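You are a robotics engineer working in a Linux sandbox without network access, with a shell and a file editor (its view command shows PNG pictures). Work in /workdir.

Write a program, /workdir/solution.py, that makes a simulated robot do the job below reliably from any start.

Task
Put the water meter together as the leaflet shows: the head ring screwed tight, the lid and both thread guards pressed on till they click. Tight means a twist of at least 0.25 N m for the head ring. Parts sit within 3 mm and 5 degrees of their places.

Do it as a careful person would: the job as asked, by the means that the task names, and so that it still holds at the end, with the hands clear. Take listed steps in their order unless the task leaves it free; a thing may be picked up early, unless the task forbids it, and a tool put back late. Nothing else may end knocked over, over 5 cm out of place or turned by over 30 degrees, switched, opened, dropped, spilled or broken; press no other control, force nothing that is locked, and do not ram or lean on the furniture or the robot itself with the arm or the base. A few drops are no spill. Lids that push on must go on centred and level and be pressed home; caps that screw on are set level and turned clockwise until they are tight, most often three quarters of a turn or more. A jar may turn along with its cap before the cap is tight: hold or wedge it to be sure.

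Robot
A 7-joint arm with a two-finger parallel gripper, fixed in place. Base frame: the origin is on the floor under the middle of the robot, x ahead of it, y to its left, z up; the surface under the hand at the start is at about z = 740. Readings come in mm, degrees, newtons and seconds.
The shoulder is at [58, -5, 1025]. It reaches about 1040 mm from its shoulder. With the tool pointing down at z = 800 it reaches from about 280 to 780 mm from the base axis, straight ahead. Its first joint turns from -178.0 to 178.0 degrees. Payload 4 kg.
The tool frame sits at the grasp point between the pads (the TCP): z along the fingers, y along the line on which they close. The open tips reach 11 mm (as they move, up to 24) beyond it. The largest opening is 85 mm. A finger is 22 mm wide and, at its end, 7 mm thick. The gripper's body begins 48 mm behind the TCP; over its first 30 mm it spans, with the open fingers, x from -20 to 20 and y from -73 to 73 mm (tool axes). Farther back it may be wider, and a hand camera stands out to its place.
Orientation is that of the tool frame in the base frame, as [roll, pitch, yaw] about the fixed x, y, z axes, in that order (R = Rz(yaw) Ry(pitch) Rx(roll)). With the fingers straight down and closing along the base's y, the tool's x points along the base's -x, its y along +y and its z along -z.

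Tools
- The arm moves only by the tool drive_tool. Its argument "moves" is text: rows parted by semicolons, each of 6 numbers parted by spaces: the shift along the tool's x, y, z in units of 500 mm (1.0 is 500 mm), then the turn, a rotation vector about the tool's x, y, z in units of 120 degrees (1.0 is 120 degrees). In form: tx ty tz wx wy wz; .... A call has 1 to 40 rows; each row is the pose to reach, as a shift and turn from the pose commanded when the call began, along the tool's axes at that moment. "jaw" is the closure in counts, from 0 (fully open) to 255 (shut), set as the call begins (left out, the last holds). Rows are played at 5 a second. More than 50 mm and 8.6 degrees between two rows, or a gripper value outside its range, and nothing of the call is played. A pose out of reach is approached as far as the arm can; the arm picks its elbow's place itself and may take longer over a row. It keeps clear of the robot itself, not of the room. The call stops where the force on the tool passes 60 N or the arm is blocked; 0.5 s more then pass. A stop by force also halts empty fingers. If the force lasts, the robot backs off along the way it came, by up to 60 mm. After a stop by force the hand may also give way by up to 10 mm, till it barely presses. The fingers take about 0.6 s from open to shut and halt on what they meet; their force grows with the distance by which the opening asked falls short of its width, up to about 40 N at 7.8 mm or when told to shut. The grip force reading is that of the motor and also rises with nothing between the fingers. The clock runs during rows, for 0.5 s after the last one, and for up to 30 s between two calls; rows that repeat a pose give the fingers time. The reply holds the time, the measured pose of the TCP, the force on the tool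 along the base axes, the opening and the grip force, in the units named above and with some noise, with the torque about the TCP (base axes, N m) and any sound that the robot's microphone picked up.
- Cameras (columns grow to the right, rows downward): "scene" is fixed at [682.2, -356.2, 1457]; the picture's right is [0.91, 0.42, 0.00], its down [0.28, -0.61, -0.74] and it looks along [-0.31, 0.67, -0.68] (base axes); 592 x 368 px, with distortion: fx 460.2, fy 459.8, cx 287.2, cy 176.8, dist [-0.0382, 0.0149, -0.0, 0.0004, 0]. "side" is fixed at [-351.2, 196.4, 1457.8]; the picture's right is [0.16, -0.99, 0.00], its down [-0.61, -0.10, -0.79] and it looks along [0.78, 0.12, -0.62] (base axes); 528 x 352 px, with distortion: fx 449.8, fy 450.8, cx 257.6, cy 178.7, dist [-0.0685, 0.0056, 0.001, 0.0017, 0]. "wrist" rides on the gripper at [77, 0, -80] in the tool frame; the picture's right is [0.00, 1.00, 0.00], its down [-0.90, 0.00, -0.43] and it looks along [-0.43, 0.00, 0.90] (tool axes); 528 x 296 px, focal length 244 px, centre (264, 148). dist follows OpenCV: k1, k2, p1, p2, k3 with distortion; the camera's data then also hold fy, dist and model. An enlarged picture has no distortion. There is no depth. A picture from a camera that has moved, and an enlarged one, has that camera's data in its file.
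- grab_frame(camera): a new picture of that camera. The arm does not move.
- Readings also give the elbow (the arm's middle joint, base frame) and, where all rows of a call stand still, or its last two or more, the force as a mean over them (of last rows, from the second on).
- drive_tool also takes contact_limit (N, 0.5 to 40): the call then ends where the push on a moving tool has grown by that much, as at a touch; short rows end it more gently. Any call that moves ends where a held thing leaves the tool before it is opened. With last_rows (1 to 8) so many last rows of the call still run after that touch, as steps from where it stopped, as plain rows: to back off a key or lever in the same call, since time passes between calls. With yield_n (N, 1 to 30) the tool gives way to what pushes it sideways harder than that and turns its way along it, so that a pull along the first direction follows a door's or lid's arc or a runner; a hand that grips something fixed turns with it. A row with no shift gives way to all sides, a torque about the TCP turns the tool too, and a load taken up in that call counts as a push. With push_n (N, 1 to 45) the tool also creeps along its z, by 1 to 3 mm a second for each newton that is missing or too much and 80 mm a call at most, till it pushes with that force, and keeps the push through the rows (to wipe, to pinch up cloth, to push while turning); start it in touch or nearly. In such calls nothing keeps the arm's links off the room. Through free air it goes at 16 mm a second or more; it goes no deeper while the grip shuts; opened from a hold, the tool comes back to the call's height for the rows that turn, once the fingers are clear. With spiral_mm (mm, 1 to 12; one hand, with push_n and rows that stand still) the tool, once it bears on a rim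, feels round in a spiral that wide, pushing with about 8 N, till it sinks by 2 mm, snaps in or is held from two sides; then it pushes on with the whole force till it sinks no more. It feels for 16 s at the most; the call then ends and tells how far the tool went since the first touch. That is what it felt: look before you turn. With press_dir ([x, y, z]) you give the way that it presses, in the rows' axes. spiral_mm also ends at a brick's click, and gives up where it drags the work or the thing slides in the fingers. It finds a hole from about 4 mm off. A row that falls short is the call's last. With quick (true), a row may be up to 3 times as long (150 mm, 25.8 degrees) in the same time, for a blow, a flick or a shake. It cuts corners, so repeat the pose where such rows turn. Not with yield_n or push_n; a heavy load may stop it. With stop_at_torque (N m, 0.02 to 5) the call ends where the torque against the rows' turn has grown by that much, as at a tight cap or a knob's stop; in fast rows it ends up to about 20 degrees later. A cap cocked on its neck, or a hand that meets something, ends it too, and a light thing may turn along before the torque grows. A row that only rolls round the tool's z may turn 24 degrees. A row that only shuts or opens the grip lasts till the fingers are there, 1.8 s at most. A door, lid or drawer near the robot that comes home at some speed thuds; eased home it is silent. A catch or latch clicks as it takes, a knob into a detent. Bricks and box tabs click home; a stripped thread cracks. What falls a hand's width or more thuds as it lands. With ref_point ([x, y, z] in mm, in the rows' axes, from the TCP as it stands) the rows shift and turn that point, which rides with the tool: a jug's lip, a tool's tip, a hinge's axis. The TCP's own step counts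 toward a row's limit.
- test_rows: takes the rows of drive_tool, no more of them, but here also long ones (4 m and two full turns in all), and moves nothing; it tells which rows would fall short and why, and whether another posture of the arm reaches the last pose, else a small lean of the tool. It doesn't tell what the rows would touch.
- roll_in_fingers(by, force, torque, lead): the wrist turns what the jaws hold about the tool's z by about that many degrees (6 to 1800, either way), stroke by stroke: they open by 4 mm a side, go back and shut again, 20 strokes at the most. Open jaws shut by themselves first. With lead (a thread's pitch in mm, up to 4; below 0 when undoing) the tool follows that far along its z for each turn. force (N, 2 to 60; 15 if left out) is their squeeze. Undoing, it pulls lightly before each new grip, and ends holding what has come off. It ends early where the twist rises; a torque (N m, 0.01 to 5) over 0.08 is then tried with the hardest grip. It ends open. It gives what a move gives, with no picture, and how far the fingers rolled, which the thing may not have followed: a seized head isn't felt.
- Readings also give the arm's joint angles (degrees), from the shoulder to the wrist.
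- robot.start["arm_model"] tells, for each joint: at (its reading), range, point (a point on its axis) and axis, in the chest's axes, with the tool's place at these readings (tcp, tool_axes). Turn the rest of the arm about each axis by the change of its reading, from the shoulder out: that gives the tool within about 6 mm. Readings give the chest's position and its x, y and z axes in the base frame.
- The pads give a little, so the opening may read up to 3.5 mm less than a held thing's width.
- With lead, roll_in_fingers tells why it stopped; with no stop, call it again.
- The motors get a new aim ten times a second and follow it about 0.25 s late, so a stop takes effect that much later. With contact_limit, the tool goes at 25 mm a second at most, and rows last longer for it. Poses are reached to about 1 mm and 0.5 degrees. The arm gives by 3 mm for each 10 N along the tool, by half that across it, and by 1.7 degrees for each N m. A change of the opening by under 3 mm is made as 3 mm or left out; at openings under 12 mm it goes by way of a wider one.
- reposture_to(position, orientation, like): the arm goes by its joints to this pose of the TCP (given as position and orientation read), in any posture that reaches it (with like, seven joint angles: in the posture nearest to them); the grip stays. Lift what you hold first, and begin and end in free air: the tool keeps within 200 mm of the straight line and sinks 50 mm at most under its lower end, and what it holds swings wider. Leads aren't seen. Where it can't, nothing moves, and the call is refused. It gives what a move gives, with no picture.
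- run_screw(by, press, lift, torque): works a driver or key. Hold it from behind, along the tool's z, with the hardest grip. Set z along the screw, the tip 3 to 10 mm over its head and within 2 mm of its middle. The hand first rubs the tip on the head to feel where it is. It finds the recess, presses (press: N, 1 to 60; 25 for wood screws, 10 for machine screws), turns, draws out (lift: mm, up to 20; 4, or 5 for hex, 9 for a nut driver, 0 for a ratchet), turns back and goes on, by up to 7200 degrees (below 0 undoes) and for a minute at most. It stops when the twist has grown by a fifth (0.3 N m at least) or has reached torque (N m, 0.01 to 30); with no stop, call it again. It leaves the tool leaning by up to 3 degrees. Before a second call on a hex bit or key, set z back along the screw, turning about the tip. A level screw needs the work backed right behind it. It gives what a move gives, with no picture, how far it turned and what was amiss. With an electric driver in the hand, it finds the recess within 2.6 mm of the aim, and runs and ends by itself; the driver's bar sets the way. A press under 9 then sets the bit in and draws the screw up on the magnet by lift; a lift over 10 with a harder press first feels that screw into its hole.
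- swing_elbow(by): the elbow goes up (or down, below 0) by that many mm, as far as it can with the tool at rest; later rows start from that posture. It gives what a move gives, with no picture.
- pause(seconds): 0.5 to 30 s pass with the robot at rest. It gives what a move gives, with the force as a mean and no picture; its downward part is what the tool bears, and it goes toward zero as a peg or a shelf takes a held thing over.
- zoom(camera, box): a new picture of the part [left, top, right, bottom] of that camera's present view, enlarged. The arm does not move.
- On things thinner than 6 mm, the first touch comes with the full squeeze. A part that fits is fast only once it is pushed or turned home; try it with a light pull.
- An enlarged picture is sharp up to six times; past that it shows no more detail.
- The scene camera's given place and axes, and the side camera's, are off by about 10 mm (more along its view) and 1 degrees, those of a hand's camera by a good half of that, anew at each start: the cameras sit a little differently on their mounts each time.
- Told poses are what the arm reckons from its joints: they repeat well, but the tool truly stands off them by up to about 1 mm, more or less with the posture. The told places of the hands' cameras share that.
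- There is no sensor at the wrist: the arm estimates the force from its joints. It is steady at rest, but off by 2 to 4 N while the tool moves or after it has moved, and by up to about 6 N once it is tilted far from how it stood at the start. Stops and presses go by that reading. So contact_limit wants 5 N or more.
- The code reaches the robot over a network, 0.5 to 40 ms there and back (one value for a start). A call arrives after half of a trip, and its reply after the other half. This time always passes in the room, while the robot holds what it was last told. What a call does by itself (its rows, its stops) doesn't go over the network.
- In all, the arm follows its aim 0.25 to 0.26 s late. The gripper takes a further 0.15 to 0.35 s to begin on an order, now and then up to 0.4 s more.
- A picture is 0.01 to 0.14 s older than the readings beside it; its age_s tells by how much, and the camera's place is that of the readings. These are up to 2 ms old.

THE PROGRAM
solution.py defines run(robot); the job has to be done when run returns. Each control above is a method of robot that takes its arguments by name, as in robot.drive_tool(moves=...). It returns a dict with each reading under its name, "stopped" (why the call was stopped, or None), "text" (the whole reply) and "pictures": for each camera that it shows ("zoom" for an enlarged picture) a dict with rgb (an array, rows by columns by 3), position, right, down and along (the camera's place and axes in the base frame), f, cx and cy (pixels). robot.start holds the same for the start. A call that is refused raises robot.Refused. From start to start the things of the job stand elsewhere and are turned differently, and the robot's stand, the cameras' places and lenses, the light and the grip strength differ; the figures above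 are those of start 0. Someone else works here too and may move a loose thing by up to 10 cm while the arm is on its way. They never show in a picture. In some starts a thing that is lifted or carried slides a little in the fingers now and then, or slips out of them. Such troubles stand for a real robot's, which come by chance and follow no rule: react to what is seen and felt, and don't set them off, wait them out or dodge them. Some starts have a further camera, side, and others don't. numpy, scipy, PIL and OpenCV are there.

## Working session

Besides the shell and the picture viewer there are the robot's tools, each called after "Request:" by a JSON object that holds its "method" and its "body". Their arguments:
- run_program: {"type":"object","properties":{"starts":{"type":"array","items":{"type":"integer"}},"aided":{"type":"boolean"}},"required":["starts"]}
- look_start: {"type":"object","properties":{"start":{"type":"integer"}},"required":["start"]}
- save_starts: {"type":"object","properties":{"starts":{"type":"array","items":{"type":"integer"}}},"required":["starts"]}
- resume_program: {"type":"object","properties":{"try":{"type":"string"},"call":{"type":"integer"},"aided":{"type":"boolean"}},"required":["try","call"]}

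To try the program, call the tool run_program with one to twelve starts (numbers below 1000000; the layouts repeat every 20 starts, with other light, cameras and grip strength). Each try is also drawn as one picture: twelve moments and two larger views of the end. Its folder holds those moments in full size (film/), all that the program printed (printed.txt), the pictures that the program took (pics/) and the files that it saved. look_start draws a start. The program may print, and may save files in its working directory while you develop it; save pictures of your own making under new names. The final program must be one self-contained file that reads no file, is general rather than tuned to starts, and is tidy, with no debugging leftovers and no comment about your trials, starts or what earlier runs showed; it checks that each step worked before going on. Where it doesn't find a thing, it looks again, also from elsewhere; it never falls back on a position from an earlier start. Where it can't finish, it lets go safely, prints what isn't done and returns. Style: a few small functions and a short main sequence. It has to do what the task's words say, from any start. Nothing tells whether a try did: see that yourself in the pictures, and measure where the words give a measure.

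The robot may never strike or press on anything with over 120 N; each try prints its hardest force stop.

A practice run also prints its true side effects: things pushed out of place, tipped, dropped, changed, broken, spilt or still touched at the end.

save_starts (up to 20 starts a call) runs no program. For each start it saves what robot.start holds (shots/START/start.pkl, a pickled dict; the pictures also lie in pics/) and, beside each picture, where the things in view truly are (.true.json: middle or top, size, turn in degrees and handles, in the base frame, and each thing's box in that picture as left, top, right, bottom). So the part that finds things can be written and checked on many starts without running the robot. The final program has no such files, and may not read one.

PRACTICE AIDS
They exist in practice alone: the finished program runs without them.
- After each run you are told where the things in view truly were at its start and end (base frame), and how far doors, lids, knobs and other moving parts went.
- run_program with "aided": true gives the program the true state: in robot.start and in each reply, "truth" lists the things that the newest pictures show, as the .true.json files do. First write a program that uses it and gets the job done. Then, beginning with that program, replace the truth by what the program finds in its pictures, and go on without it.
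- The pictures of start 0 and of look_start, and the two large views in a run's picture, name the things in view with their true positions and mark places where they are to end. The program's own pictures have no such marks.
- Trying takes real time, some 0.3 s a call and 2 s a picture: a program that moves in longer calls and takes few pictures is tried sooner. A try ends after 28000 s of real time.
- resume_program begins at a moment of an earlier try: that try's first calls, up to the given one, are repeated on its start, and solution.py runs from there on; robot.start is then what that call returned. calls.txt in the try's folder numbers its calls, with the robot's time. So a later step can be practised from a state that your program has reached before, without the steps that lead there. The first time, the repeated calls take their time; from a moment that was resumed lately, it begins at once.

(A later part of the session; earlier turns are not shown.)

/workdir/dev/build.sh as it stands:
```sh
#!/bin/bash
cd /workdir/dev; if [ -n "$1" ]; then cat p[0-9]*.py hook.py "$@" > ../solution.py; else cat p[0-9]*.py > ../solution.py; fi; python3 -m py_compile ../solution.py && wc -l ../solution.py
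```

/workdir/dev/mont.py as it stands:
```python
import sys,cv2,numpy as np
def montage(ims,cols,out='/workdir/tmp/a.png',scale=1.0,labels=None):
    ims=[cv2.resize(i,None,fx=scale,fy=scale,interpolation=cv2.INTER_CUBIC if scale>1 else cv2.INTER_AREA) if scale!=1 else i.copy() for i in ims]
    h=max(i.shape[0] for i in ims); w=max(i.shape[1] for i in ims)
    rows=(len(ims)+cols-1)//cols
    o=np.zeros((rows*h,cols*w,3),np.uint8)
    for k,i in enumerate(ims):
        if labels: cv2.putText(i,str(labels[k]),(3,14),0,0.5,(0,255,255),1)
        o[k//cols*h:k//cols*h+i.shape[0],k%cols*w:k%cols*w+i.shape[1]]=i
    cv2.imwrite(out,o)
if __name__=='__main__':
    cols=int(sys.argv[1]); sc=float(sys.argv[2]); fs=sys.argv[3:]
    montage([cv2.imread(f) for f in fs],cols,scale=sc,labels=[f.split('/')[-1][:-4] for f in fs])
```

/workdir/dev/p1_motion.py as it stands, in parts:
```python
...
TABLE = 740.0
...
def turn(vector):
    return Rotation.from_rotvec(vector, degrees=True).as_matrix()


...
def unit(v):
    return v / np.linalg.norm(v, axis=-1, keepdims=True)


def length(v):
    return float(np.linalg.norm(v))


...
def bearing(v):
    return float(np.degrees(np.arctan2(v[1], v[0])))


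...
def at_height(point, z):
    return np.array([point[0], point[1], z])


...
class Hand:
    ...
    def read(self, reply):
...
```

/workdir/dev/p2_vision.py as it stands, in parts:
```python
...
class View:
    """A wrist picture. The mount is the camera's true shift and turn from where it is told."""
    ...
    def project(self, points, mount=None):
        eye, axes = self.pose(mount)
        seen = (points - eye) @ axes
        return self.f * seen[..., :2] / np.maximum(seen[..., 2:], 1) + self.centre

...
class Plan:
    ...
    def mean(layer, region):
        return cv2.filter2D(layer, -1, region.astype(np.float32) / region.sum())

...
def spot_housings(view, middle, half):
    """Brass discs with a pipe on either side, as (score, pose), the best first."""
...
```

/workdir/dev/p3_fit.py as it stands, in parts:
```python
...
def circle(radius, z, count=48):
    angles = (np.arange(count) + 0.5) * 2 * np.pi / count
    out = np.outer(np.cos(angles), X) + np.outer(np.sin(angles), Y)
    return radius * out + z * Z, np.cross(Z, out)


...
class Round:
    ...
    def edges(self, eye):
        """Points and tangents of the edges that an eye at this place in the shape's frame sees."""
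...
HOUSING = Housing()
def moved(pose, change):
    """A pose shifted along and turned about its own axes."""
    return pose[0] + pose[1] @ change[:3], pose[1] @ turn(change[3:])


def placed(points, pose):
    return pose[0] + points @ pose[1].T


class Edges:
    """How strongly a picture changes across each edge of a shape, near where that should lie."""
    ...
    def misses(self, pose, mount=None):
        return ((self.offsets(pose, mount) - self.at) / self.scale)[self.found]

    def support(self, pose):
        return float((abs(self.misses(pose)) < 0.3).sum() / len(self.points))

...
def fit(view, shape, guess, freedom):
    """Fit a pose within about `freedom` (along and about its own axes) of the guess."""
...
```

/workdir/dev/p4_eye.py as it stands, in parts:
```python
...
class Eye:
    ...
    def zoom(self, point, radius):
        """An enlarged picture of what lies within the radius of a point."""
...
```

```bash
cd /workdir; cut -c1-230 runs/009_start21/log.txt | head -70; ls runs/009_start21/pics | head -80 | tr '\n' ' '
```

```text
  #1 t2.9  r12 P[160.0, 376.8, 1129.8] O[-179.8, -0.1, -129.8] F[-1.1, 0.8, -0.7] M[-0.05, -0.16, 0.06] op85.3 g0.0 J[72, 11, -4, 79, 1, 90, 154]
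  #2 grab_frame {'camera': 'wrist'}
  #3 t6.7  r16 P[425.1, 133.3, 1130.5] O[179.9, -0.1, 175.1] F[-0.1, -0.8, -0.6] M[0.16, 0.06, 0.17] op85.3 g0.0 J[40, 10, 25, 80, -4, 90, 160]
  #4 grab_frame {'camera': 'wrist'}
  #5 t10.4  r16 P[378.8, -223.7, 1129.7] O[-179.9, 0.1, 120.2] F[0.4, 0.3, -0.7] M[-0.36, 0.16, 0.04] op85.3 g0.1 J[4, 13, 52, 81, -10, 91, 167]
  #6 grab_frame {'camera': 'wrist'}
[(np.float32(0.674384), array([686.55, 321.84, 740.  ]), 0.0), (np.float32(0.40444034), array([576.55, 394.34, 740.  ]), 138.0), (np.float32(0.65360653), array([590.34, 393.13, 740.  ]), 132.0)]
  #7 t15.4  r20 P[583.3, 286.0, 994.4] O[-179.7, 0.0, 130.3] F[0.1, -1.0, 0.1] M[0.13, 0.0, 0.13] op85.3 g0.0 J[42, 44, 33, 54, -22, 87, 114]
  #8 t17.3  r7 P[615.0, 365.2, 974.3] O[-179.8, 0.1, 132.1] F[-0.5, -1.3, 0.5] M[0.17, 0.04, 0.03] op85.3 g0.0 J[40, 57, 30, 29, -25, 97, 106]
  #9 zoom {'camera': 'wrist', 'box': [199, 7, 331, 138]}
  #10 t19.2  r7 P[629.2, 351.0, 864.6] O[-179.8, 0.1, 132.1] F[0.3, -0.3, 1.0] M[0.09, 0.17, 0.19] op85.3 g0.1 J[41, 61, 30, 44, -26, 81, 112]
  #11 zoom {'camera': 'wrist', 'box': [151, 0, 375, 178]}
  #12 t20.8  r5 P[589.2, 393.4, 853.9] O[-179.8, 0.1, 132.2] F[1.3, -1.8, 0.1] M[0.29, 0.37, 0.12] op85.3 g0.0 J[47, 60, 30, 48, -26, 77, 107]
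  #13 zoom {'camera': 'wrist', 'box': [164, 55, 367, 258]}
  #14 t25.3  r20 P[591.5, 392.8, 854.2] O[-179.9, -0.1, 42.1] F[-0.6, 0.3, 0.2] M[0.0, -0.06, 0.2] op85.3 g0.2 J[51, 62, 45, 48, -39, 81, 23]
  #15 t26.0  r1 P[589.8, 393.5, 853.6] O[-179.9, -0.1, 42.2] F[0.5, -0.6, 0.5] M[0.05, 0.07, 0.03] op85.3 g0.0 J[51, 62, 45, 49, -39, 81, 23]
  #16 zoom {'camera': 'wrist', 'box': [163, 54, 367, 258]}
  #17 t28.1  r7 P[548.4, 354.9, 963.8] O[-179.9, -0.1, 42.1] F[0.6, 0.1, -0.5] M[0.03, 0.27, 0.0] op85.3 g0.0 J[55, 49, 48, 57, -34, 86, 26]
  #18 zoom {'camera': 'wrist', 'box': [193, 0, 334, 125]}
  #19 t32.6  r20 P[618.4, 361.1, 974.2] O[179.7, -0.1, -47.9] F[0.2, -1.1, 0.5] M[0.13, 0.07, 0.14] op85.3 g0.0 J[45, 61, 59, 29, -50, 102, -68]
  #20 zoom {'camera': 'wrist', 'box': [205, 83, 321, 199]}
  #21 t34.7  r8 P[552.5, 436.0, 864.4] O[179.7, -0.1, -47.8] F[0.9, -1.3, 1.7] M[0.25, 0.24, 0.05] op85.3 g0.1 J[60, 65, 59, 48, -51, 86, -68]
  #22 zoom {'camera': 'wrist', 'box': [152, 0, 376, 179]}
  #23 t36.2  r5 P[590.7, 392.7, 853.9] O[179.7, -0.1, -47.8] F[-0.6, -1.0, 0.1] M[0.16, -0.15, 0.1] op85.3 g0.1 J[55, 66, 59, 48, -52, 86, -62]
  #24 zoom {'camera': 'wrist', 'box': [162, 55, 365, 258]}
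  #25 t40.8  r20 P[623.9, 286.6, 942.9] O[-179.9, -0.1, 43.5] F[-0.6, -0.2, -1.0] M[-0.09, -0.02, 0.17] op85.3 g0.0 J[43, 54, 46, 50, -36, 87, 34]
  #26 t45.3  r20 P[667.6, 152.2, 1054.8] O[180.0, 0.1, 159.1] F[-0.4, 0.6, -0.8] M[-0.13, -0.01, 0.01] op85.3 g0.0 J[20, 49, 26, 30, -20, 103, 152]
  #27 t46.8  r5 P[668.9, 146.9, 1060.1] O[179.9, 0.2, 163.7] F[-0.5, 0.8, -0.1] M[-0.12, -0.01, 0.14] op85.3 g0.1 J[20, 50, 25, 28, -20, 104, 156]
  #28 grab_frame {'camera': 'wrist'}
  #29 t49.5  r11 P[516.1, 320.1, 1059.9] O[179.8, 0.1, -174.7] F[0.6, -0.9, -0.2] M[0.22, 0.2, 0.13] op85.3 g0.1 J[46, 36, 24, 56, -14, 91, 159]
  #30 grab_frame {'camera': 'wrist'}
  #31 t52.2  r11 P[360.2, 493.4, 1060.2] O[180.0, 0.3, -151.3] F[1.3, -1.6, -0.4] M[0.25, 0.08, 0.08] op85.3 g0.2 J[66, 39, 18, 49, -11, 93, 156]
  #32 grab_frame {'camera': 'wrist'}
  #33 t56.8  r20 P[822.1, 223.7, 947.3] O[164.9, 17.6, 152.2] F[-0.3, 0.1, 1.2] M[-0.09, 0.04, 0.15] op85.3 g0.0 J[23, 59, 25, 34, -23, 66, 146]
  #34 t59.0  r5 P[858.1, 201.7, 939.1] O[162.0, 17.7, 147.4] F[0.0, -0.8, 0.2] M[-0.07, -0.06, 0.07] op85.3 g0.0 J[19, 64, 24, 25, -24, 68, 142]
  #35 grab_frame {'camera': 'wrist'}
  #36 zoom {'camera': 'wrist', 'box': [127, 0, 227, 55]}
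  #37 t63.1  r14 P[562.3, 177.0, 909.6] O[179.9, -0.1, 156.0] F[0.4, -0.6, 0.0] M[0.12, 0.05, 0.21] op85.3 g0.0 J[34, 38, 26, 81, -18, 65, 150]
  #38 grab_frame {'camera': 'wrist'}
  #39 zoom {'camera': 'wrist', 'box': [221, 51, 307, 137]}
  #40 t64.9  r6 P[653.3, 221.2, 909.8] O[-179.9, -0.1, 157.0] F[-0.9, -1.7, 0.1] M[0.11, -0.12, 0.06] op85.3 g0.0 J[30, 52, 25, 52, -20, 79, 147]
  #41 grab_frame {'camera': 'wrist'}
  #42 zoom {'camera': 'wrist', 'box': [221, 51, 307, 137]}
  #43 t67.0  r8 P[755.2, 312.0, 924.1] O[170.9, 9.6, 159.8] F[-0.6, -1.4, -1.4] M[0.07, -0.11, 0.15] op85.3 g0.1 J[28, 64, 23, 24, -21, 80, 141]
  #44 grab_frame {'camera': 'wrist'}
  #45 zoom {'camera': 'wrist', 'box': [175, 6, 273, 105]}
  #46 t69.8  r11 P[532.9, 271.6, 909.7] O[179.8, 0.1, 166.3] F[0.6, -0.8, -0.3] M[0.11, 0.09, 0.19] op85.3 g0.2 J[43, 39, 24, 78, -16, 66, 149]
  #47 grab_frame {'camera': 'wrist'}
  #48 zoom {'camera': 'wrist', 'box': [219, 51, 306, 139]}
  #49 t73.1  r14 P[696.4, 520.8, 938.9] O[161.9, 17.8, 172.6] F[1.1, -1.2, 0.0] M[0.09, 0.18, 0.13] op85.3 g0.1 J[43, 64, 21, 26, -21, 67, 142]
  #50 grab_frame {'camera': 'wrist'}
  #51 zoom {'camera': 'wrist', 'box': [126, 0, 230, 58]}
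  #52 t76.5  r14 P[418.0, 414.3, 909.5] O[-180.0, -0.1, -174.4] F[-0.1, 0.1, 0.8] M[-0.05, 0.17, 0.24] op85.3 g0.1 J[60, 39, 20, 77, -14, 66, 147]
  #53 grab_frame {'camera': 'wrist'}
  #54 zoom {'camera': 'wrist', 'box': [219, 52, 309, 142]}
  #55 t78.0  r5 P[445.6, 485.4, 909.6] O[-179.9, -0.1, -172.1] F[-0.8, -1.9, 0.8] M[0.24, -0.17, 0.08] op85.3 g0.0 J[60, 49, 20, 57, -15, 76, 145]
  #56 grab_frame {'camera': 'wrist'}
  #57 zoom {'camera': 'wrist', 'box': [221, 52, 308, 139]}
  #58 t80.8  r11 P[575.0, 668.2, 944.6] O[159.1, 20.3, -175.1] F[0.7, -1.3, 0.0] M[0.08, 0.2, 0.03] op85.3 g0.1 J[56, 65, 19, 24, -19, 64, 141]
  #59 grab_frame {'camera': 'wrist'}
  #60 zoom {'camera': 'wrist', 'box': [108, 0, 212, 52]}
  #61 t83.9  r13 P[317.8, 573.6, 910.2] O[180.0, 0.1, -157.9] F[1.8, -0.1, -0.1] M[-0.12, 0.34, 0.16] op85.3 g0.1 J[73, 50, 18, 54, -14, 77, 144]
  #62 grab_frame {'camera': 'wrist'}
  #63 zoom {'camera': 'wrist', 'box': [221, 50, 307, 136]}
000_scene.json 000_scene.png 000_side.json 000_side.png 000_wrist.json 000_wrist.png 002_wrist.json 002_wrist.png 005_wrist.json 005_wrist.png 007_wrist.json 007_wrist.png 011_zoom.json 011_zoom.png 013_zoom.json 013_zoom.png 016_zoom.json 016_zoom.png 020_zoom.json 020_zoom.png 022_zoom.json 022_zoom.png 025_zoom.json 025_zoom.png 027_zoom.json 027_zoom.png 029_zoom.json 029_zoom.png 035_wrist.json 035_wrist.png 037_wrist.json 037_wrist.png 040_wrist.json 040_wrist.png 044_wrist.json 044_wrist.png 045_zoom.json 045_zoom.png 047_wrist.json 047_wrist.png 048_zoom.json 048_zoom.png 051_wrist.json 051_wrist.png 052_zoom.json 052_zoom.png 054_wrist.json 054_wrist.png 055_zoom.json 055_zoom.png 057_wrist.json 057_wrist.png 058_zoom.json 058_zoom.png 061_wrist.json 061_wrist.png 062_zoom.json 062_zoom.png 064_wrist.json 064_wrist.png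 065_zoom.json 065_zoom.png 067_wrist.json 067_wrist.png 068_zoom.json 068_zoom.png 071_wrist.json 071_wrist.png 072_zoom.json 072_zoom.png 074_wrist.json 074_wrist.png 075_zoom.json 075_zoom.png 
```

```bash
cd /workdir; P=runs/009_start21/pics; python3 dev/mont.py 3 1 $P/00[257]_wrist.png $P/0{35,37,40,44,47,57}_wrist.png; cp tmp/a.png tmp/b.png; python3 dev/mont.py 6 0.45 $P/*zoom.png; python3 -c "
import cv2,glob
for f in sorted(glob.glob('$P/*zoom.png'))[:10]: print(cv2.imread(f).shape)"
```

```text
(296, 528, 3)
(296, 528, 3)
(296, 528, 3)
(296, 528, 3)
(296, 528, 3)
(296, 528, 3)
(296, 528, 3)
(296, 528, 3)
(296, 528, 3)
(296, 528, 3)
```

View /workdir/tmp/b.png

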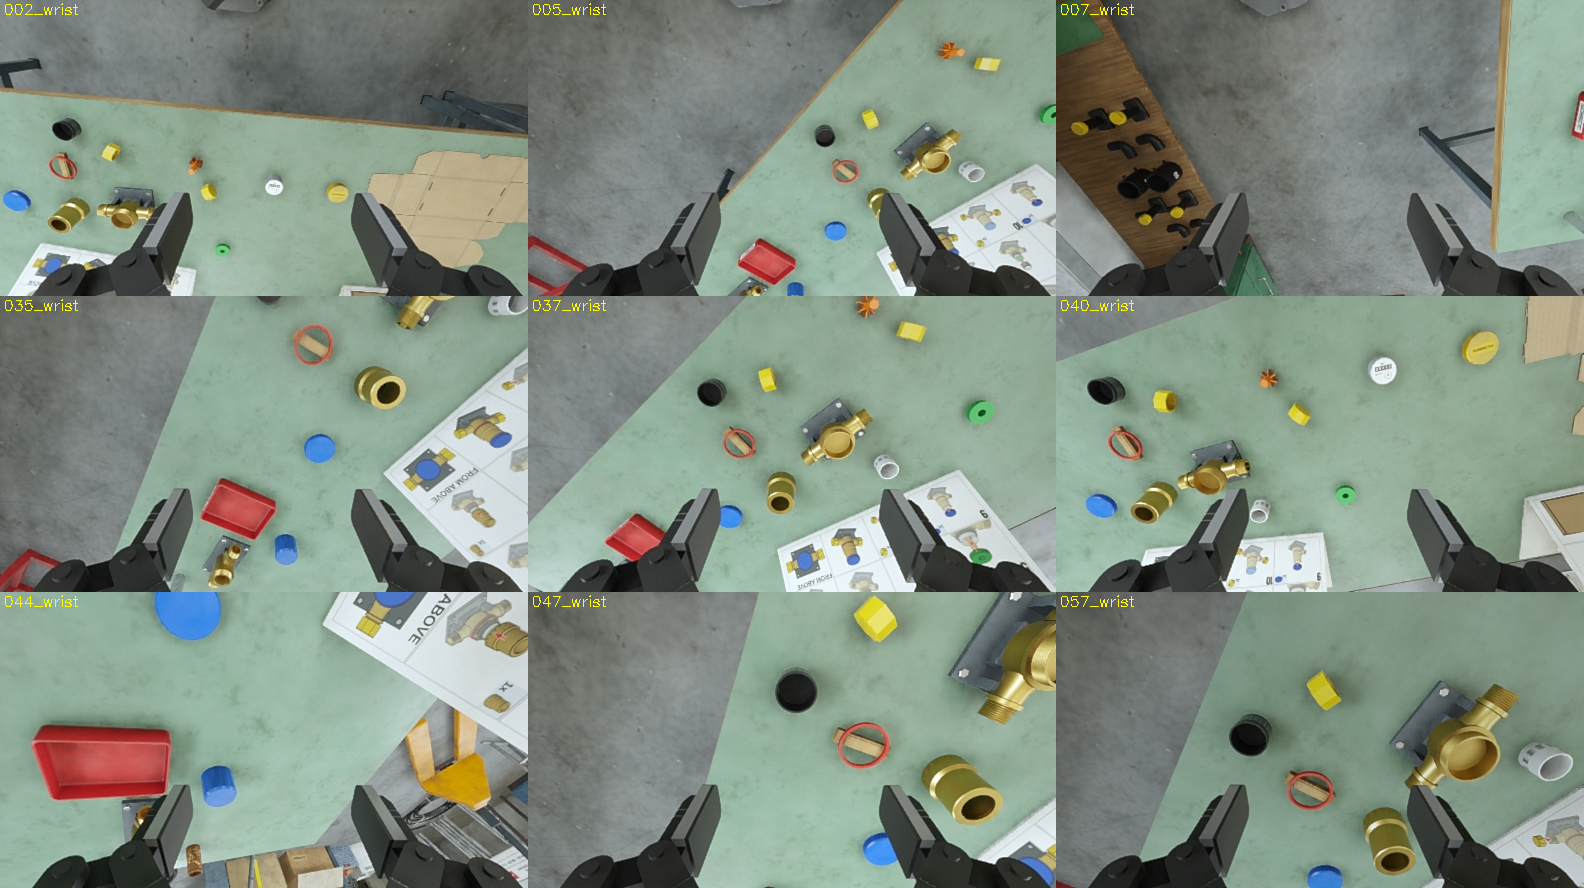

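View /workdir/tmp/a.png

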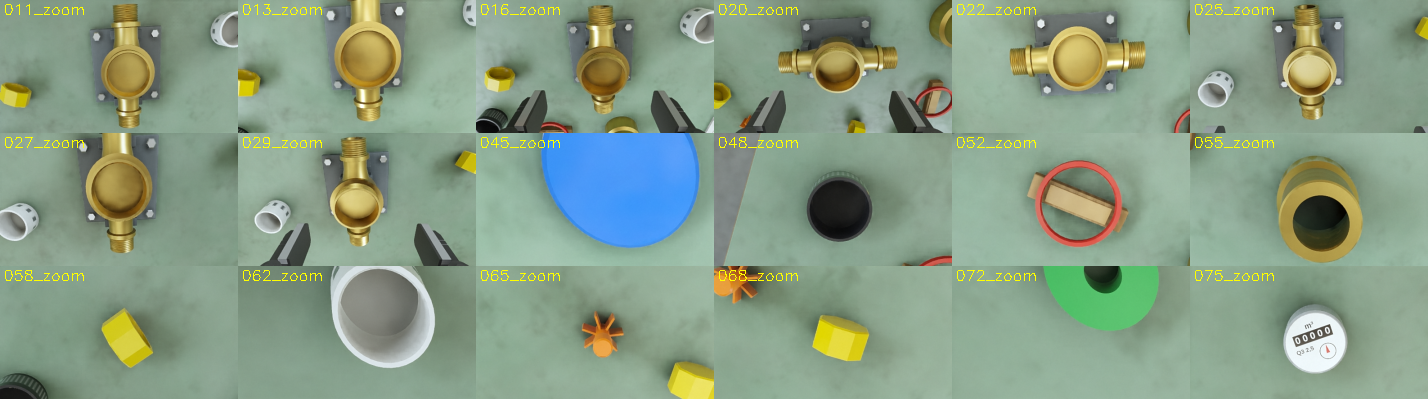

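```bash
cd /workdir/dev; cat > off.py <<'E'
import sys,pickle,glob,time,os
sys.path.insert(0,'/workdir/dev')
exec(''.join(open(f).read() for f in sorted(glob.glob('/workdir/dev/p[0-9]*.py'))))
from mont import montage
np.set_printoptions(precision=2, suppress=True, linewidth=200)
def draw(view,shape,pose,edges=None,sc=1,crop=None):
    im=cv2.resize(view.rgb[...,::-1],None,fx=sc,fy=sc,interpolation=cv2.INTER_CUBIC)
    pts,_=shape.edges((view.pose()[0]-pose[0])@pose[1])
    px=view.project(placed(pts,pose))
    for p in px: cv2.circle(im,tuple(np.int32(((p+.5)*sc-.5)*16)),12,(0,0,255),-1,cv2.LINE_AA,4)
    if edges is not None:
        for p in (edges.pixels+edges.normals*edges.at[:,None])[edges.found]: cv2.circle(im,tuple(np.int32(((p+.5)*sc-.5)*16)),10,(255,0,0),-1,cv2.LINE_AA,4)
    if crop:
        c=np.int32((px.min(0)+px.max(0))/2*sc); im=cv2.copyMakeBorder(im,crop,crop,crop,crop,0)[c[1]:c[1]+2*crop,c[0]:c[0]+2*crop]
    return im
E
cat > t2.py <<'E'
from off import *
ims=[]
for run in sys.argv[1:]:
    d=pickle.load(open(run+'/data.pkl','rb')); mount=np.zeros(6)
    views=[View(p,mount) for p in d['pics'][3:11]]
    pose=d['pose']
    for v in views:
        t=time.time()
        f=spot_housings(v,pose[0],110)
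        if not f: print('none'); continue
        pos,axes=f[0][1]
        if axes[:,0]@pose[1][:,0]<0: axes=axes@turn(180*Z)
        p,e=fit(v,HOUSING,(pos,axes),[6,6,12,0,0,6])
        print(round(f[0][0],2),pos,p[0],round(bearing(p[1][:,0]),1),round(e.support(p),2),round(time.time()-t,2))
        ims.append(draw(v,HOUSING,p,e))
montage(ims,3)
E
python3 t2.py ../runs/009_start20 ../runs/009_start21
```

```text
0.84 [454.56 323.95 740.  ] [454.41 325.62 747.84] -44.1 0.77 0.44
0.45 [464.56 316.45 740.  ] [461.6  319.58 728.31] -46.4 0.27 0.23
0.72 [457.06 321.45 740.  ] [454.66 325.83 746.9 ] -45.1 0.72 0.23
0.77 [452.06 321.45 740.  ] [452.11 322.36 746.63] -44.8 0.61 0.25
0.79 [449.56 321.45 740.  ] [451.8  322.24 747.24] -44.3 0.79 0.23
0.78 [444.56 328.95 740.  ] [448.39 324.68 746.74] -44.4 0.6 0.25
0.41 [437.06 336.45 740.  ] [439.23 336.16 744.62] -42.6 0.24 0.25
0.78 [444.56 326.45 740.  ] [448.41 324.66 746.57] -43.9 0.62 0.22
0.76 [600.34 395.63 740.  ] [601.52 394.83 730.98] -44.5 0.79 0.38
none
0.68 [597.84 395.63 740.  ] [601.37 393.94 730.12] -44.6 0.74 0.23
0.65 [597.84 393.13 740.  ] [592.33 388.31 730.01] -45.2 0.6 0.25
0.78 [592.84 388.13 740.  ] [592.8  387.6  730.72] -44.6 0.79 0.22
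none
none
0.75 [587.84 393.13 740.  ] [586.27 397.13 730.09] -44.7 0.61 0.22
```

View /workdir/tmp/a.png

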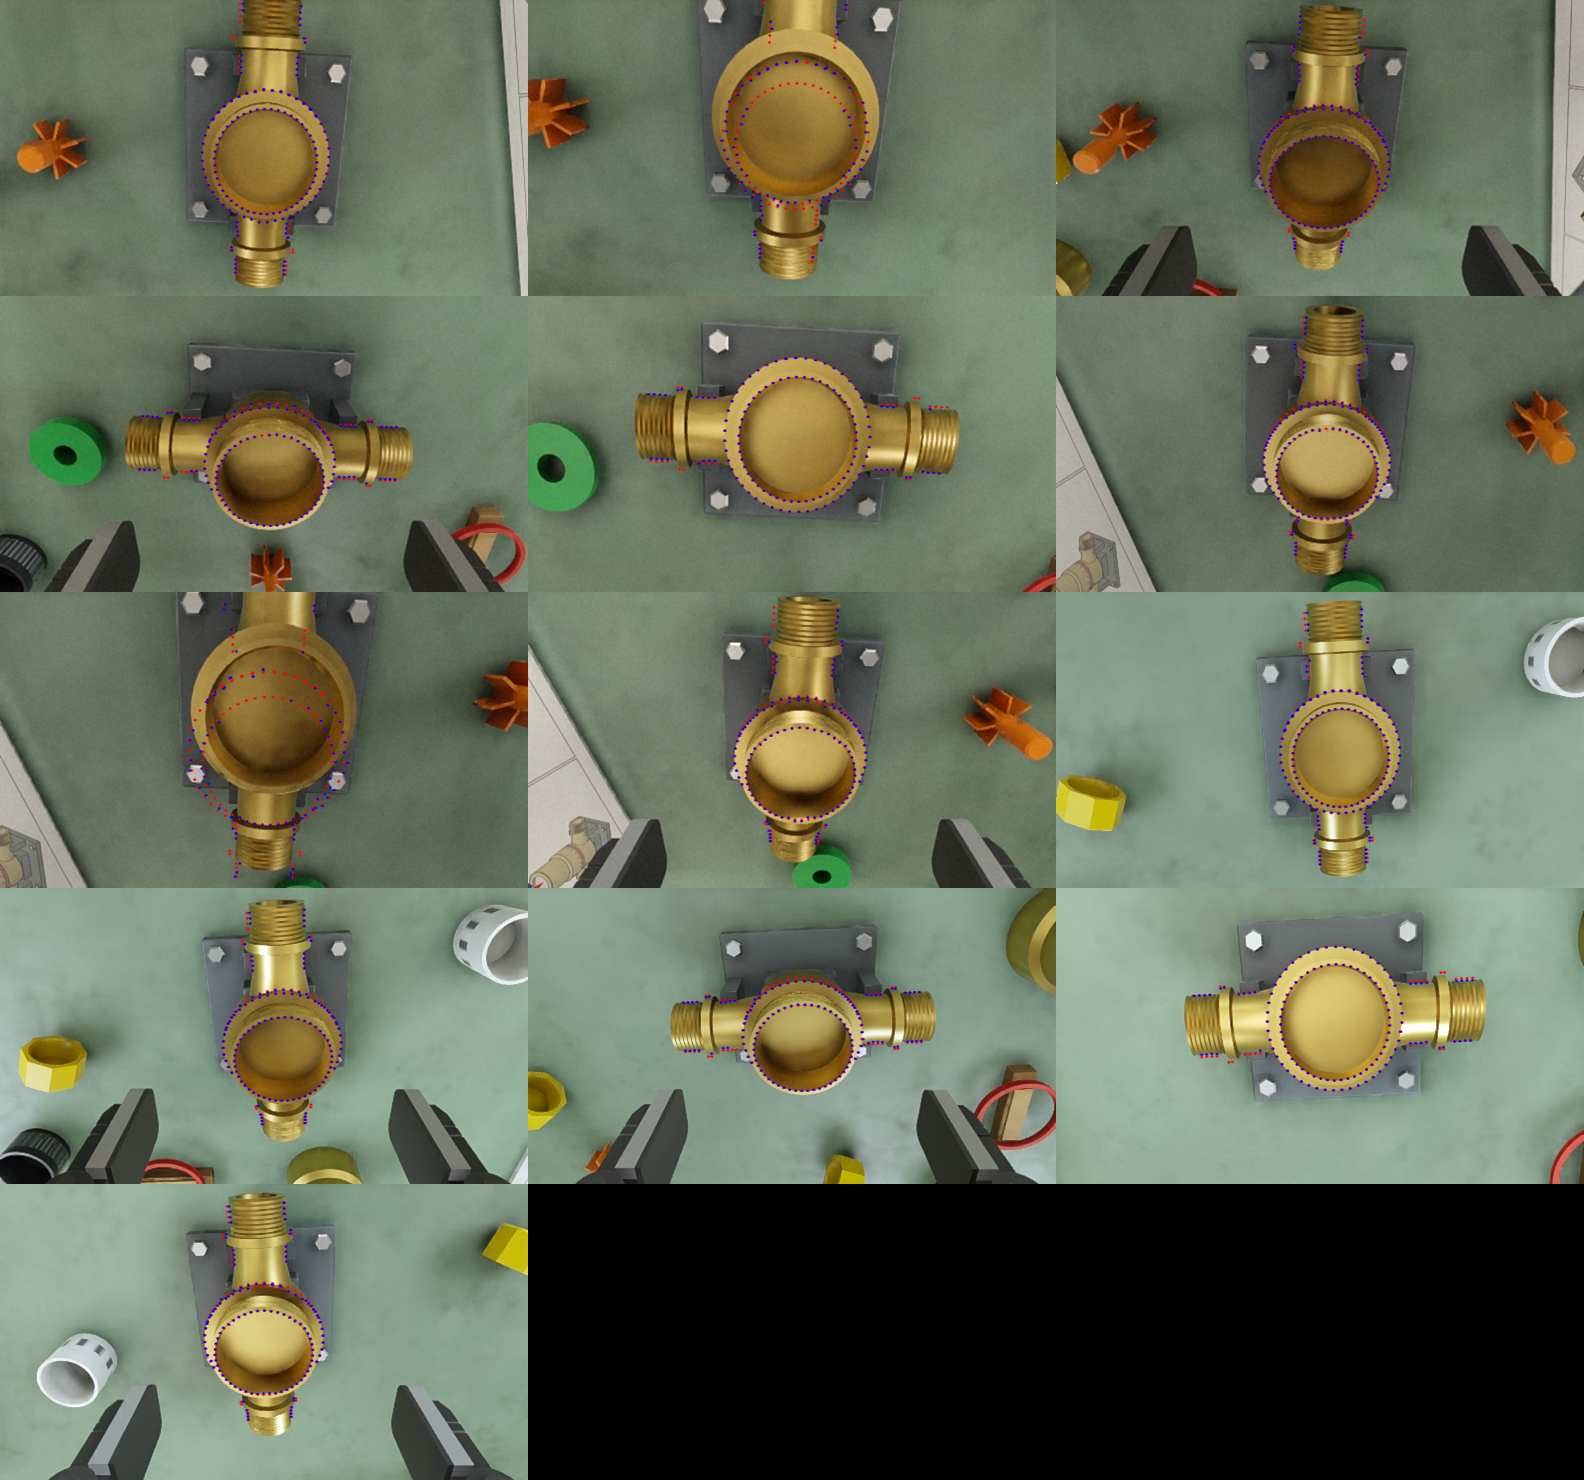

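```bash
cd /workdir/dev; cat > t3.py <<'E'
from off import *
def calibrate(views,poses,mount):
    pose=at_height(np.mean([p[0] for p in poses],axis=0),TABLE),poses[0][1]
    def unpack(x): return moved(pose,np.array([x[6],x[7],0,0,0,x[8]])),x[:6]
    x=np.zeros(9)
    for reach in (0.6,0.6,0.4):
        edges=[Edges(v,HOUSING,p,reach) for v,p in zip(views,poses)]
        r=least_squares(lambda x:np.concatenate([e.misses(*unpack(x)) for e in edges]+[0.1*x[:6]/[6,6,6,1,1,1]]),x,loss='soft_l1',f_scale=0.15)
        x=r.x
        mount[:]=x[:6]; poses=[unpack(x)[0]]*len(views)
    return poses[0],edges
ims=[]
for run in sys.argv[1:]:
    d=pickle.load(open(run+'/data.pkl','rb')); mount=np.zeros(6)
    allv=[View(p,mount) for p in d['pics'][3:11]]
    pose=d['pose']; views=[];poses=[]
    for k in (0,2,3,4,5,7):
        v=allv[k]
        f=spot_housings(v,pose[0],110)
        if not f: continue
        pos,axes=f[0][1]
        if axes[:,0]@pose[1][:,0]<0: axes=axes@turn(180*Z)
        p,e=fit(v,HOUSING,(pos,axes),[6,6,12,0,0,6])
        views.append(v);poses.append(p)
    pose,edges=calibrate(views,poses,mount)
    print('mount',mount,pose[0],bearing(pose[1][:,0]))
    for v in allv:
        p,e=fit(v,HOUSING,pose,[2,2,2,0,0,2])
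        m=e.misses(p)
        # per-curve residual
        P=e.points[e.found]; rad=np.hypot(P[:,0],P[:,1])
        out=[]
        for name,sel in [('f49',(abs(P[:,2]-49)<.01)&(abs(rad-28.5)<.01)),('f54',abs(P[:,2]-54)<.01),('rim',abs(P[:,2]-66)<.01)]:
            out.append((name,round(float(np.median(m[sel])),2) if sel.any() else None))
        print((p[0]-pose[0])@pose[1],round(bearing(p[1][:,0])-bearing(pose[1][:,0]),2),round(e.support(p),2),out)
        ims.append(draw(v,HOUSING,pose,None,2,crop=280))
    T=d['T']
montage([ims[i] for i in (1,3,4,9,11,12)],3)
E
python3 t3.py ../runs/009_start20 ../runs/009_start21
```

```text
mount [-2.26 -4.49  5.06  0.05 -0.06  0.21] [451.54 325.25 740.  ] -44.89757406292983
[-0.21 -0.06  1.3 ] 0.61 0.77 [('f49', -0.1), ('f54', 0.01), ('rim', 0.01)]
[-0.51  0.06  0.89] -0.37 0.83 [('f49', None), ('f54', 0.01), ('rim', -0.01)]
[-0.05  0.06  0.31] -0.37 0.72 [('f49', -0.37), ('f54', 0.03), ('rim', 0.02)]
[-0.14  0.19  0.05] -0.09 0.61 [('f49', -0.02), ('f54', 0.03), ('rim', -0.01)]
[0.01 0.   0.71] 0.36 0.77 [('f49', 0.05), ('f54', 0.01), ('rim', -0.01)]
[0.1  0.04 0.11] 0.24 0.6 [('f49', -0.51), ('f54', 0.02), ('rim', 0.04)]
[0.13 0.08 0.11] 0.21 0.79 [('f49', None), ('f54', 0.0), ('rim', 0.02)]
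[ 0.04 -0.09 -0.  ] -0.58 0.61 [('f49', -0.41), ('f54', 0.09), ('rim', -0.03)]
mount [ -4.29  -1.51 -11.79  -0.08  -0.12  -0.38] [593.77 395.69 740.  ] -44.73147242068883
[-0.31 -0.07  0.99] 0.56 0.78 [('f49', -0.18), ('f54', 0.0), ('rim', 0.04)]
[-0.28 -0.27  0.51] -0.34 0.85 [('f49', -0.0), ('f54', -0.0), ('rim', 0.02)]
[0.06 0.03 0.26] -0.56 0.7 [('f49', -0.42), ('f54', -0.01), ('rim', 0.03)]
[-0.03  0.25  0.11] -0.08 0.6 [('f49', -0.2), ('f54', 0.03), ('rim', 0.03)]
[ 0.   -0.03  0.73] -0.43 0.78 [('f49', None), ('f54', -0.01), ('rim', 0.02)]
[ 0.12 -0.58  0.32] -0.06 0.62 [('f49', -0.44), ('f54', 0.03), ('rim', 0.03)]
[0.42 0.53 0.77] 0.33 0.83 [('f49', -0.13), ('f54', 0.01), ('rim', 0.01)]
[0.1  0.03 0.16] 0.33 0.61 [('f49', -0.46), ('f54', 0.07), ('rim', -0.01)]
```

View /workdir/tmp/a.png

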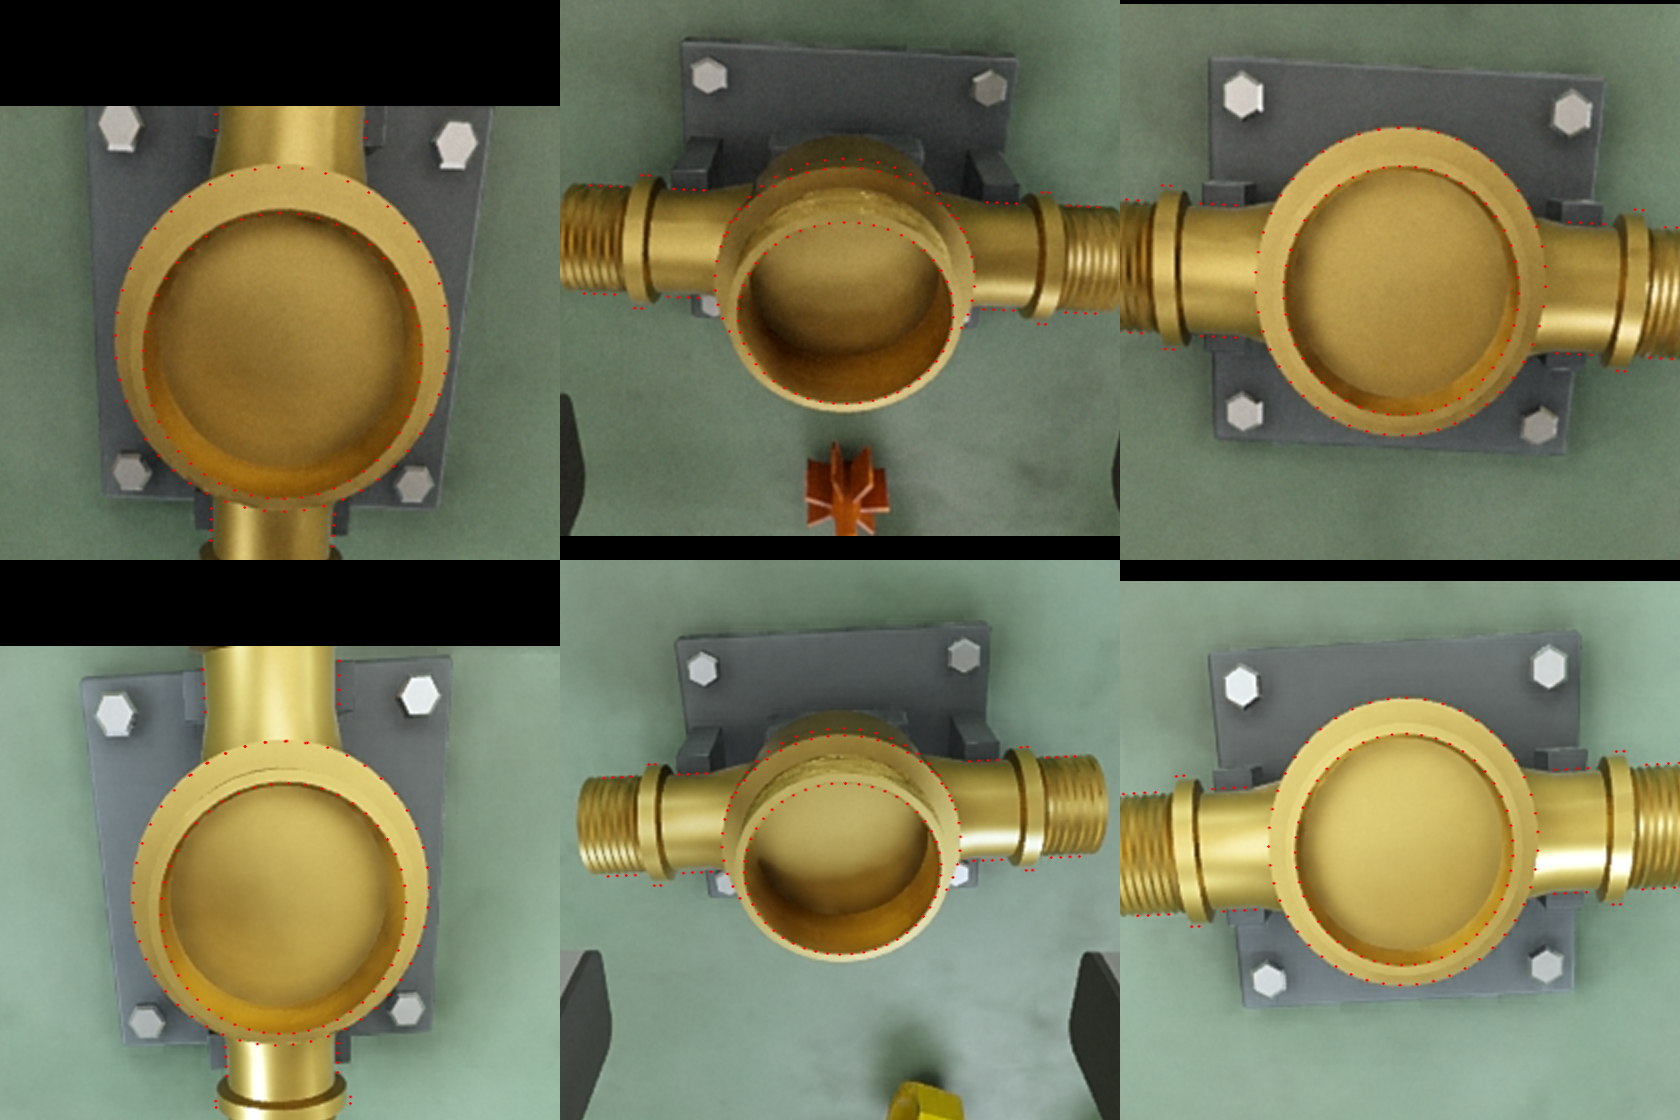

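```bash
cd /workdir/dev; cat > t4.py <<'E'
from off import *
import p3helper
E
cat > t4.py <<'E'
from off import *
def fl(a,b,r,eye,n):
    axis=unit(b-a); to_eye=eye-a-axis*((eye-a)@axis); near=r/length(to_eye)
    side=np.cross(axis,unit(to_eye))*np.sqrt(1-near**2)
    return [(np.linspace(a+r*o,b+r*o,n),np.tile(axis,(n,1))) for o in (near*unit(to_eye)+side,near*unit(to_eye)-side)]
P0=dict(rimr=22,rimo=23.8,flz=54,flr=28.5,flb=49,pz=36,thr=12.5,col=15.3,pr=12.5,bx=45,by=40,bz=6,floor=36,end=65)
class H(Housing):
    def __init__(s,P): super().__init__(); s.P=P
    def curves(s,eye):
        P=s.P
        c=[circle(P['flr'],P['flb']),circle(P['flr'],P['flz']),circle(P['rimr'],66),circle(P['rimo'],66),circle(P['rimr'],P['floor'])]
        for w in (X,-X):
            for a,b,r,n in ((36,44,P['pr'],4),(47.5,49.5,P['col'],2),(53,63,P['thr'],8)):
                c+=fl(w*a+P['pz']*Z,w*b+P['pz']*Z,r,eye,n)
            for v in (Y,-Y):
                k=w*P['bx']+v*P['by']+P['bz']*Z
                c.append((np.linspace(k-2*w,k-20*w,6),np.tile(X,(6,1)))); c.append((np.linspace(k-2*v,k-14*v,5),np.tile(Y,(5,1))))
            a=np.radians(np.linspace(-40,40,9))
            c.append((w*P['end']+P['pz']*Z+12*(np.outer(np.sin(a),Y)+np.outer(np.cos(a),Z)),np.outer(np.cos(a),Y)-np.outer(np.sin(a),Z)))
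        return c
    def allp(s,eye): return np.vstack([c[0] for c in s.curves(eye)])
data=[]
for run,mount,pos,yaw in [('../runs/009_start20',[-2.26,-4.49,5.06,.05,-.06,.21],[451.54,325.25],-44.9),('../runs/009_start21',[-4.29,-1.51,-11.79,-.08,-.12,-.38],[593.77,395.69],-44.73)]:
    d=pickle.load(open(run+'/data.pkl','rb')); m=np.array(mount)
    data.append(([View(p,m) for p in d['pics'][3:11]],m,np.r_[pos,yaw]))
names=list(P0); x=np.r_[[P0[n] for n in names],np.concatenate([np.r_[m,p] for _,m,p in data])]; N=len(names)
mk=lambda p:(np.array([p[0],p[1],TABLE]),turn(Z*p[2]))
for reach in (2.5,1.5,1.0,0.6,0.5):
    h=H(dict(zip(names,x))); E=[]
    for i,(views,m,_) in enumerate(data):
        m[:]=x[N+9*i:N+9*i+6]; pose=mk(x[N+9*i+6:N+9*i+9])
        for v in views:
            e=Edges(v,h,pose,reach); eye=(v.pose()[0]-pose[0])@pose[1]; A=h.allp(eye)
            idx=np.array([np.argmin(np.linalg.norm(A-p,axis=1)) for p in e.points]); E.append((i,e,eye,idx))
    def res(x):
        h=H(dict(zip(names,x))); out=[]
        for i,e,eye,idx in E:
            e.points=h.allp(eye)[idx]; out.append(e.misses(mk(x[N+9*i+6:N+9*i+9]),x[N+9*i:N+9*i+6]))
        return np.concatenate(out)
    x=least_squares(res,x,loss='cauchy',f_scale=reach/4,max_nfev=8).x
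    print(reach,{n:round(float(v),2) for n,v in zip(names,x)},x[N:],np.median(abs(res(x))))
ims=[draw(e.view,H(dict(zip(names,x))),mk(x[N+9*i+6:N+9*i+9]),None,1.5) for i,e,_,_ in E]
montage([ims[i] for i in (3,4,10,12)],2)
E
python3 t4.py
```

```text
2.5 {'rimr': 22.05, 'rimo': 24.02, 'flz': 53.94, 'flr': 28.56, 'flb': 51.76, 'pz': 35.58, 'thr': 12.64, 'col': 15.01, 'pr': 12.45, 'bx': 44.3, 'by': 41.08, 'bz': 4.11, 'floor': 37.97, 'end': 65.19} [ -2.3   -4.14   5.3    0.15  -0.05   0.21 451.49 325.25 -44.93  -3.46  -1.3  -11.51  -0.01  -0.37  -0.14 593.8  395.64 -45.03] 0.19472914652926476
1.5 {'rimr': 22.05, 'rimo': 24.04, 'flz': 54.01, 'flr': 28.56, 'flb': 53.4, 'pz': 35.47, 'thr': 12.65, 'col': 15.0, 'pr': 12.45, 'bx': 44.26, 'by': 41.36, 'bz': 4.09, 'floor': 39.71, 'end': 65.26} [ -2.3   -4.12   5.35   0.16  -0.04   0.2  451.49 325.27 -44.93  -3.33  -1.15 -11.42   0.03  -0.41  -0.09 593.82 395.64 -45.08] 0.1730070814462078
1.0 {'rimr': 22.05, 'rimo': 24.04, 'flz': 54.0, 'flr': 28.56, 'flb': 53.98, 'pz': 35.41, 'thr': 12.66, 'col': 15.0, 'pr': 12.46, 'bx': 44.28, 'by': 41.4, 'bz': 4.14, 'floor': 41.79, 'end': 65.29} [ -2.3   -4.12   5.36   0.16  -0.05   0.21 451.5  325.28 -44.95  -3.34  -1.11 -11.45   0.04  -0.41  -0.09 593.82 395.65 -45.08] 0.15980626912167387
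0.6 {'rimr': 22.06, 'rimo': 24.04, 'flz': 53.98, 'flr': 28.57, 'flb': 53.98, 'pz': 35.35, 'thr': 12.67, 'col': 15.01, 'pr': 12.48, 'bx': 44.36, 'by': 41.33, 'bz': 3.88, 'floor': 44.34, 'end': 65.32} [ -2.28  -4.18   5.31   0.15  -0.05   0.21 451.5  325.28 -44.96  -3.34  -1.1  -11.52   0.04  -0.41  -0.11 593.82 395.65 -45.08] 0.1489304816303416
0.5 {'rimr': 22.06, 'rimo': 24.04, 'flz': 53.97, 'flr': 28.57, 'flb': 53.97, 'pz': 35.32, 'thr': 12.67, 'col': 15.02, 'pr': 12.48, 'bx': 44.44, 'by': 41.32, 'bz': 3.49, 'floor': 45.5, 'end': 65.33} [ -2.28  -4.2    5.27   0.14  -0.05   0.22 451.52 325.27 -44.97  -3.34  -1.1  -11.55   0.04  -0.41  -0.11 593.82 395.65 -45.07] 0.14723940646243866
```

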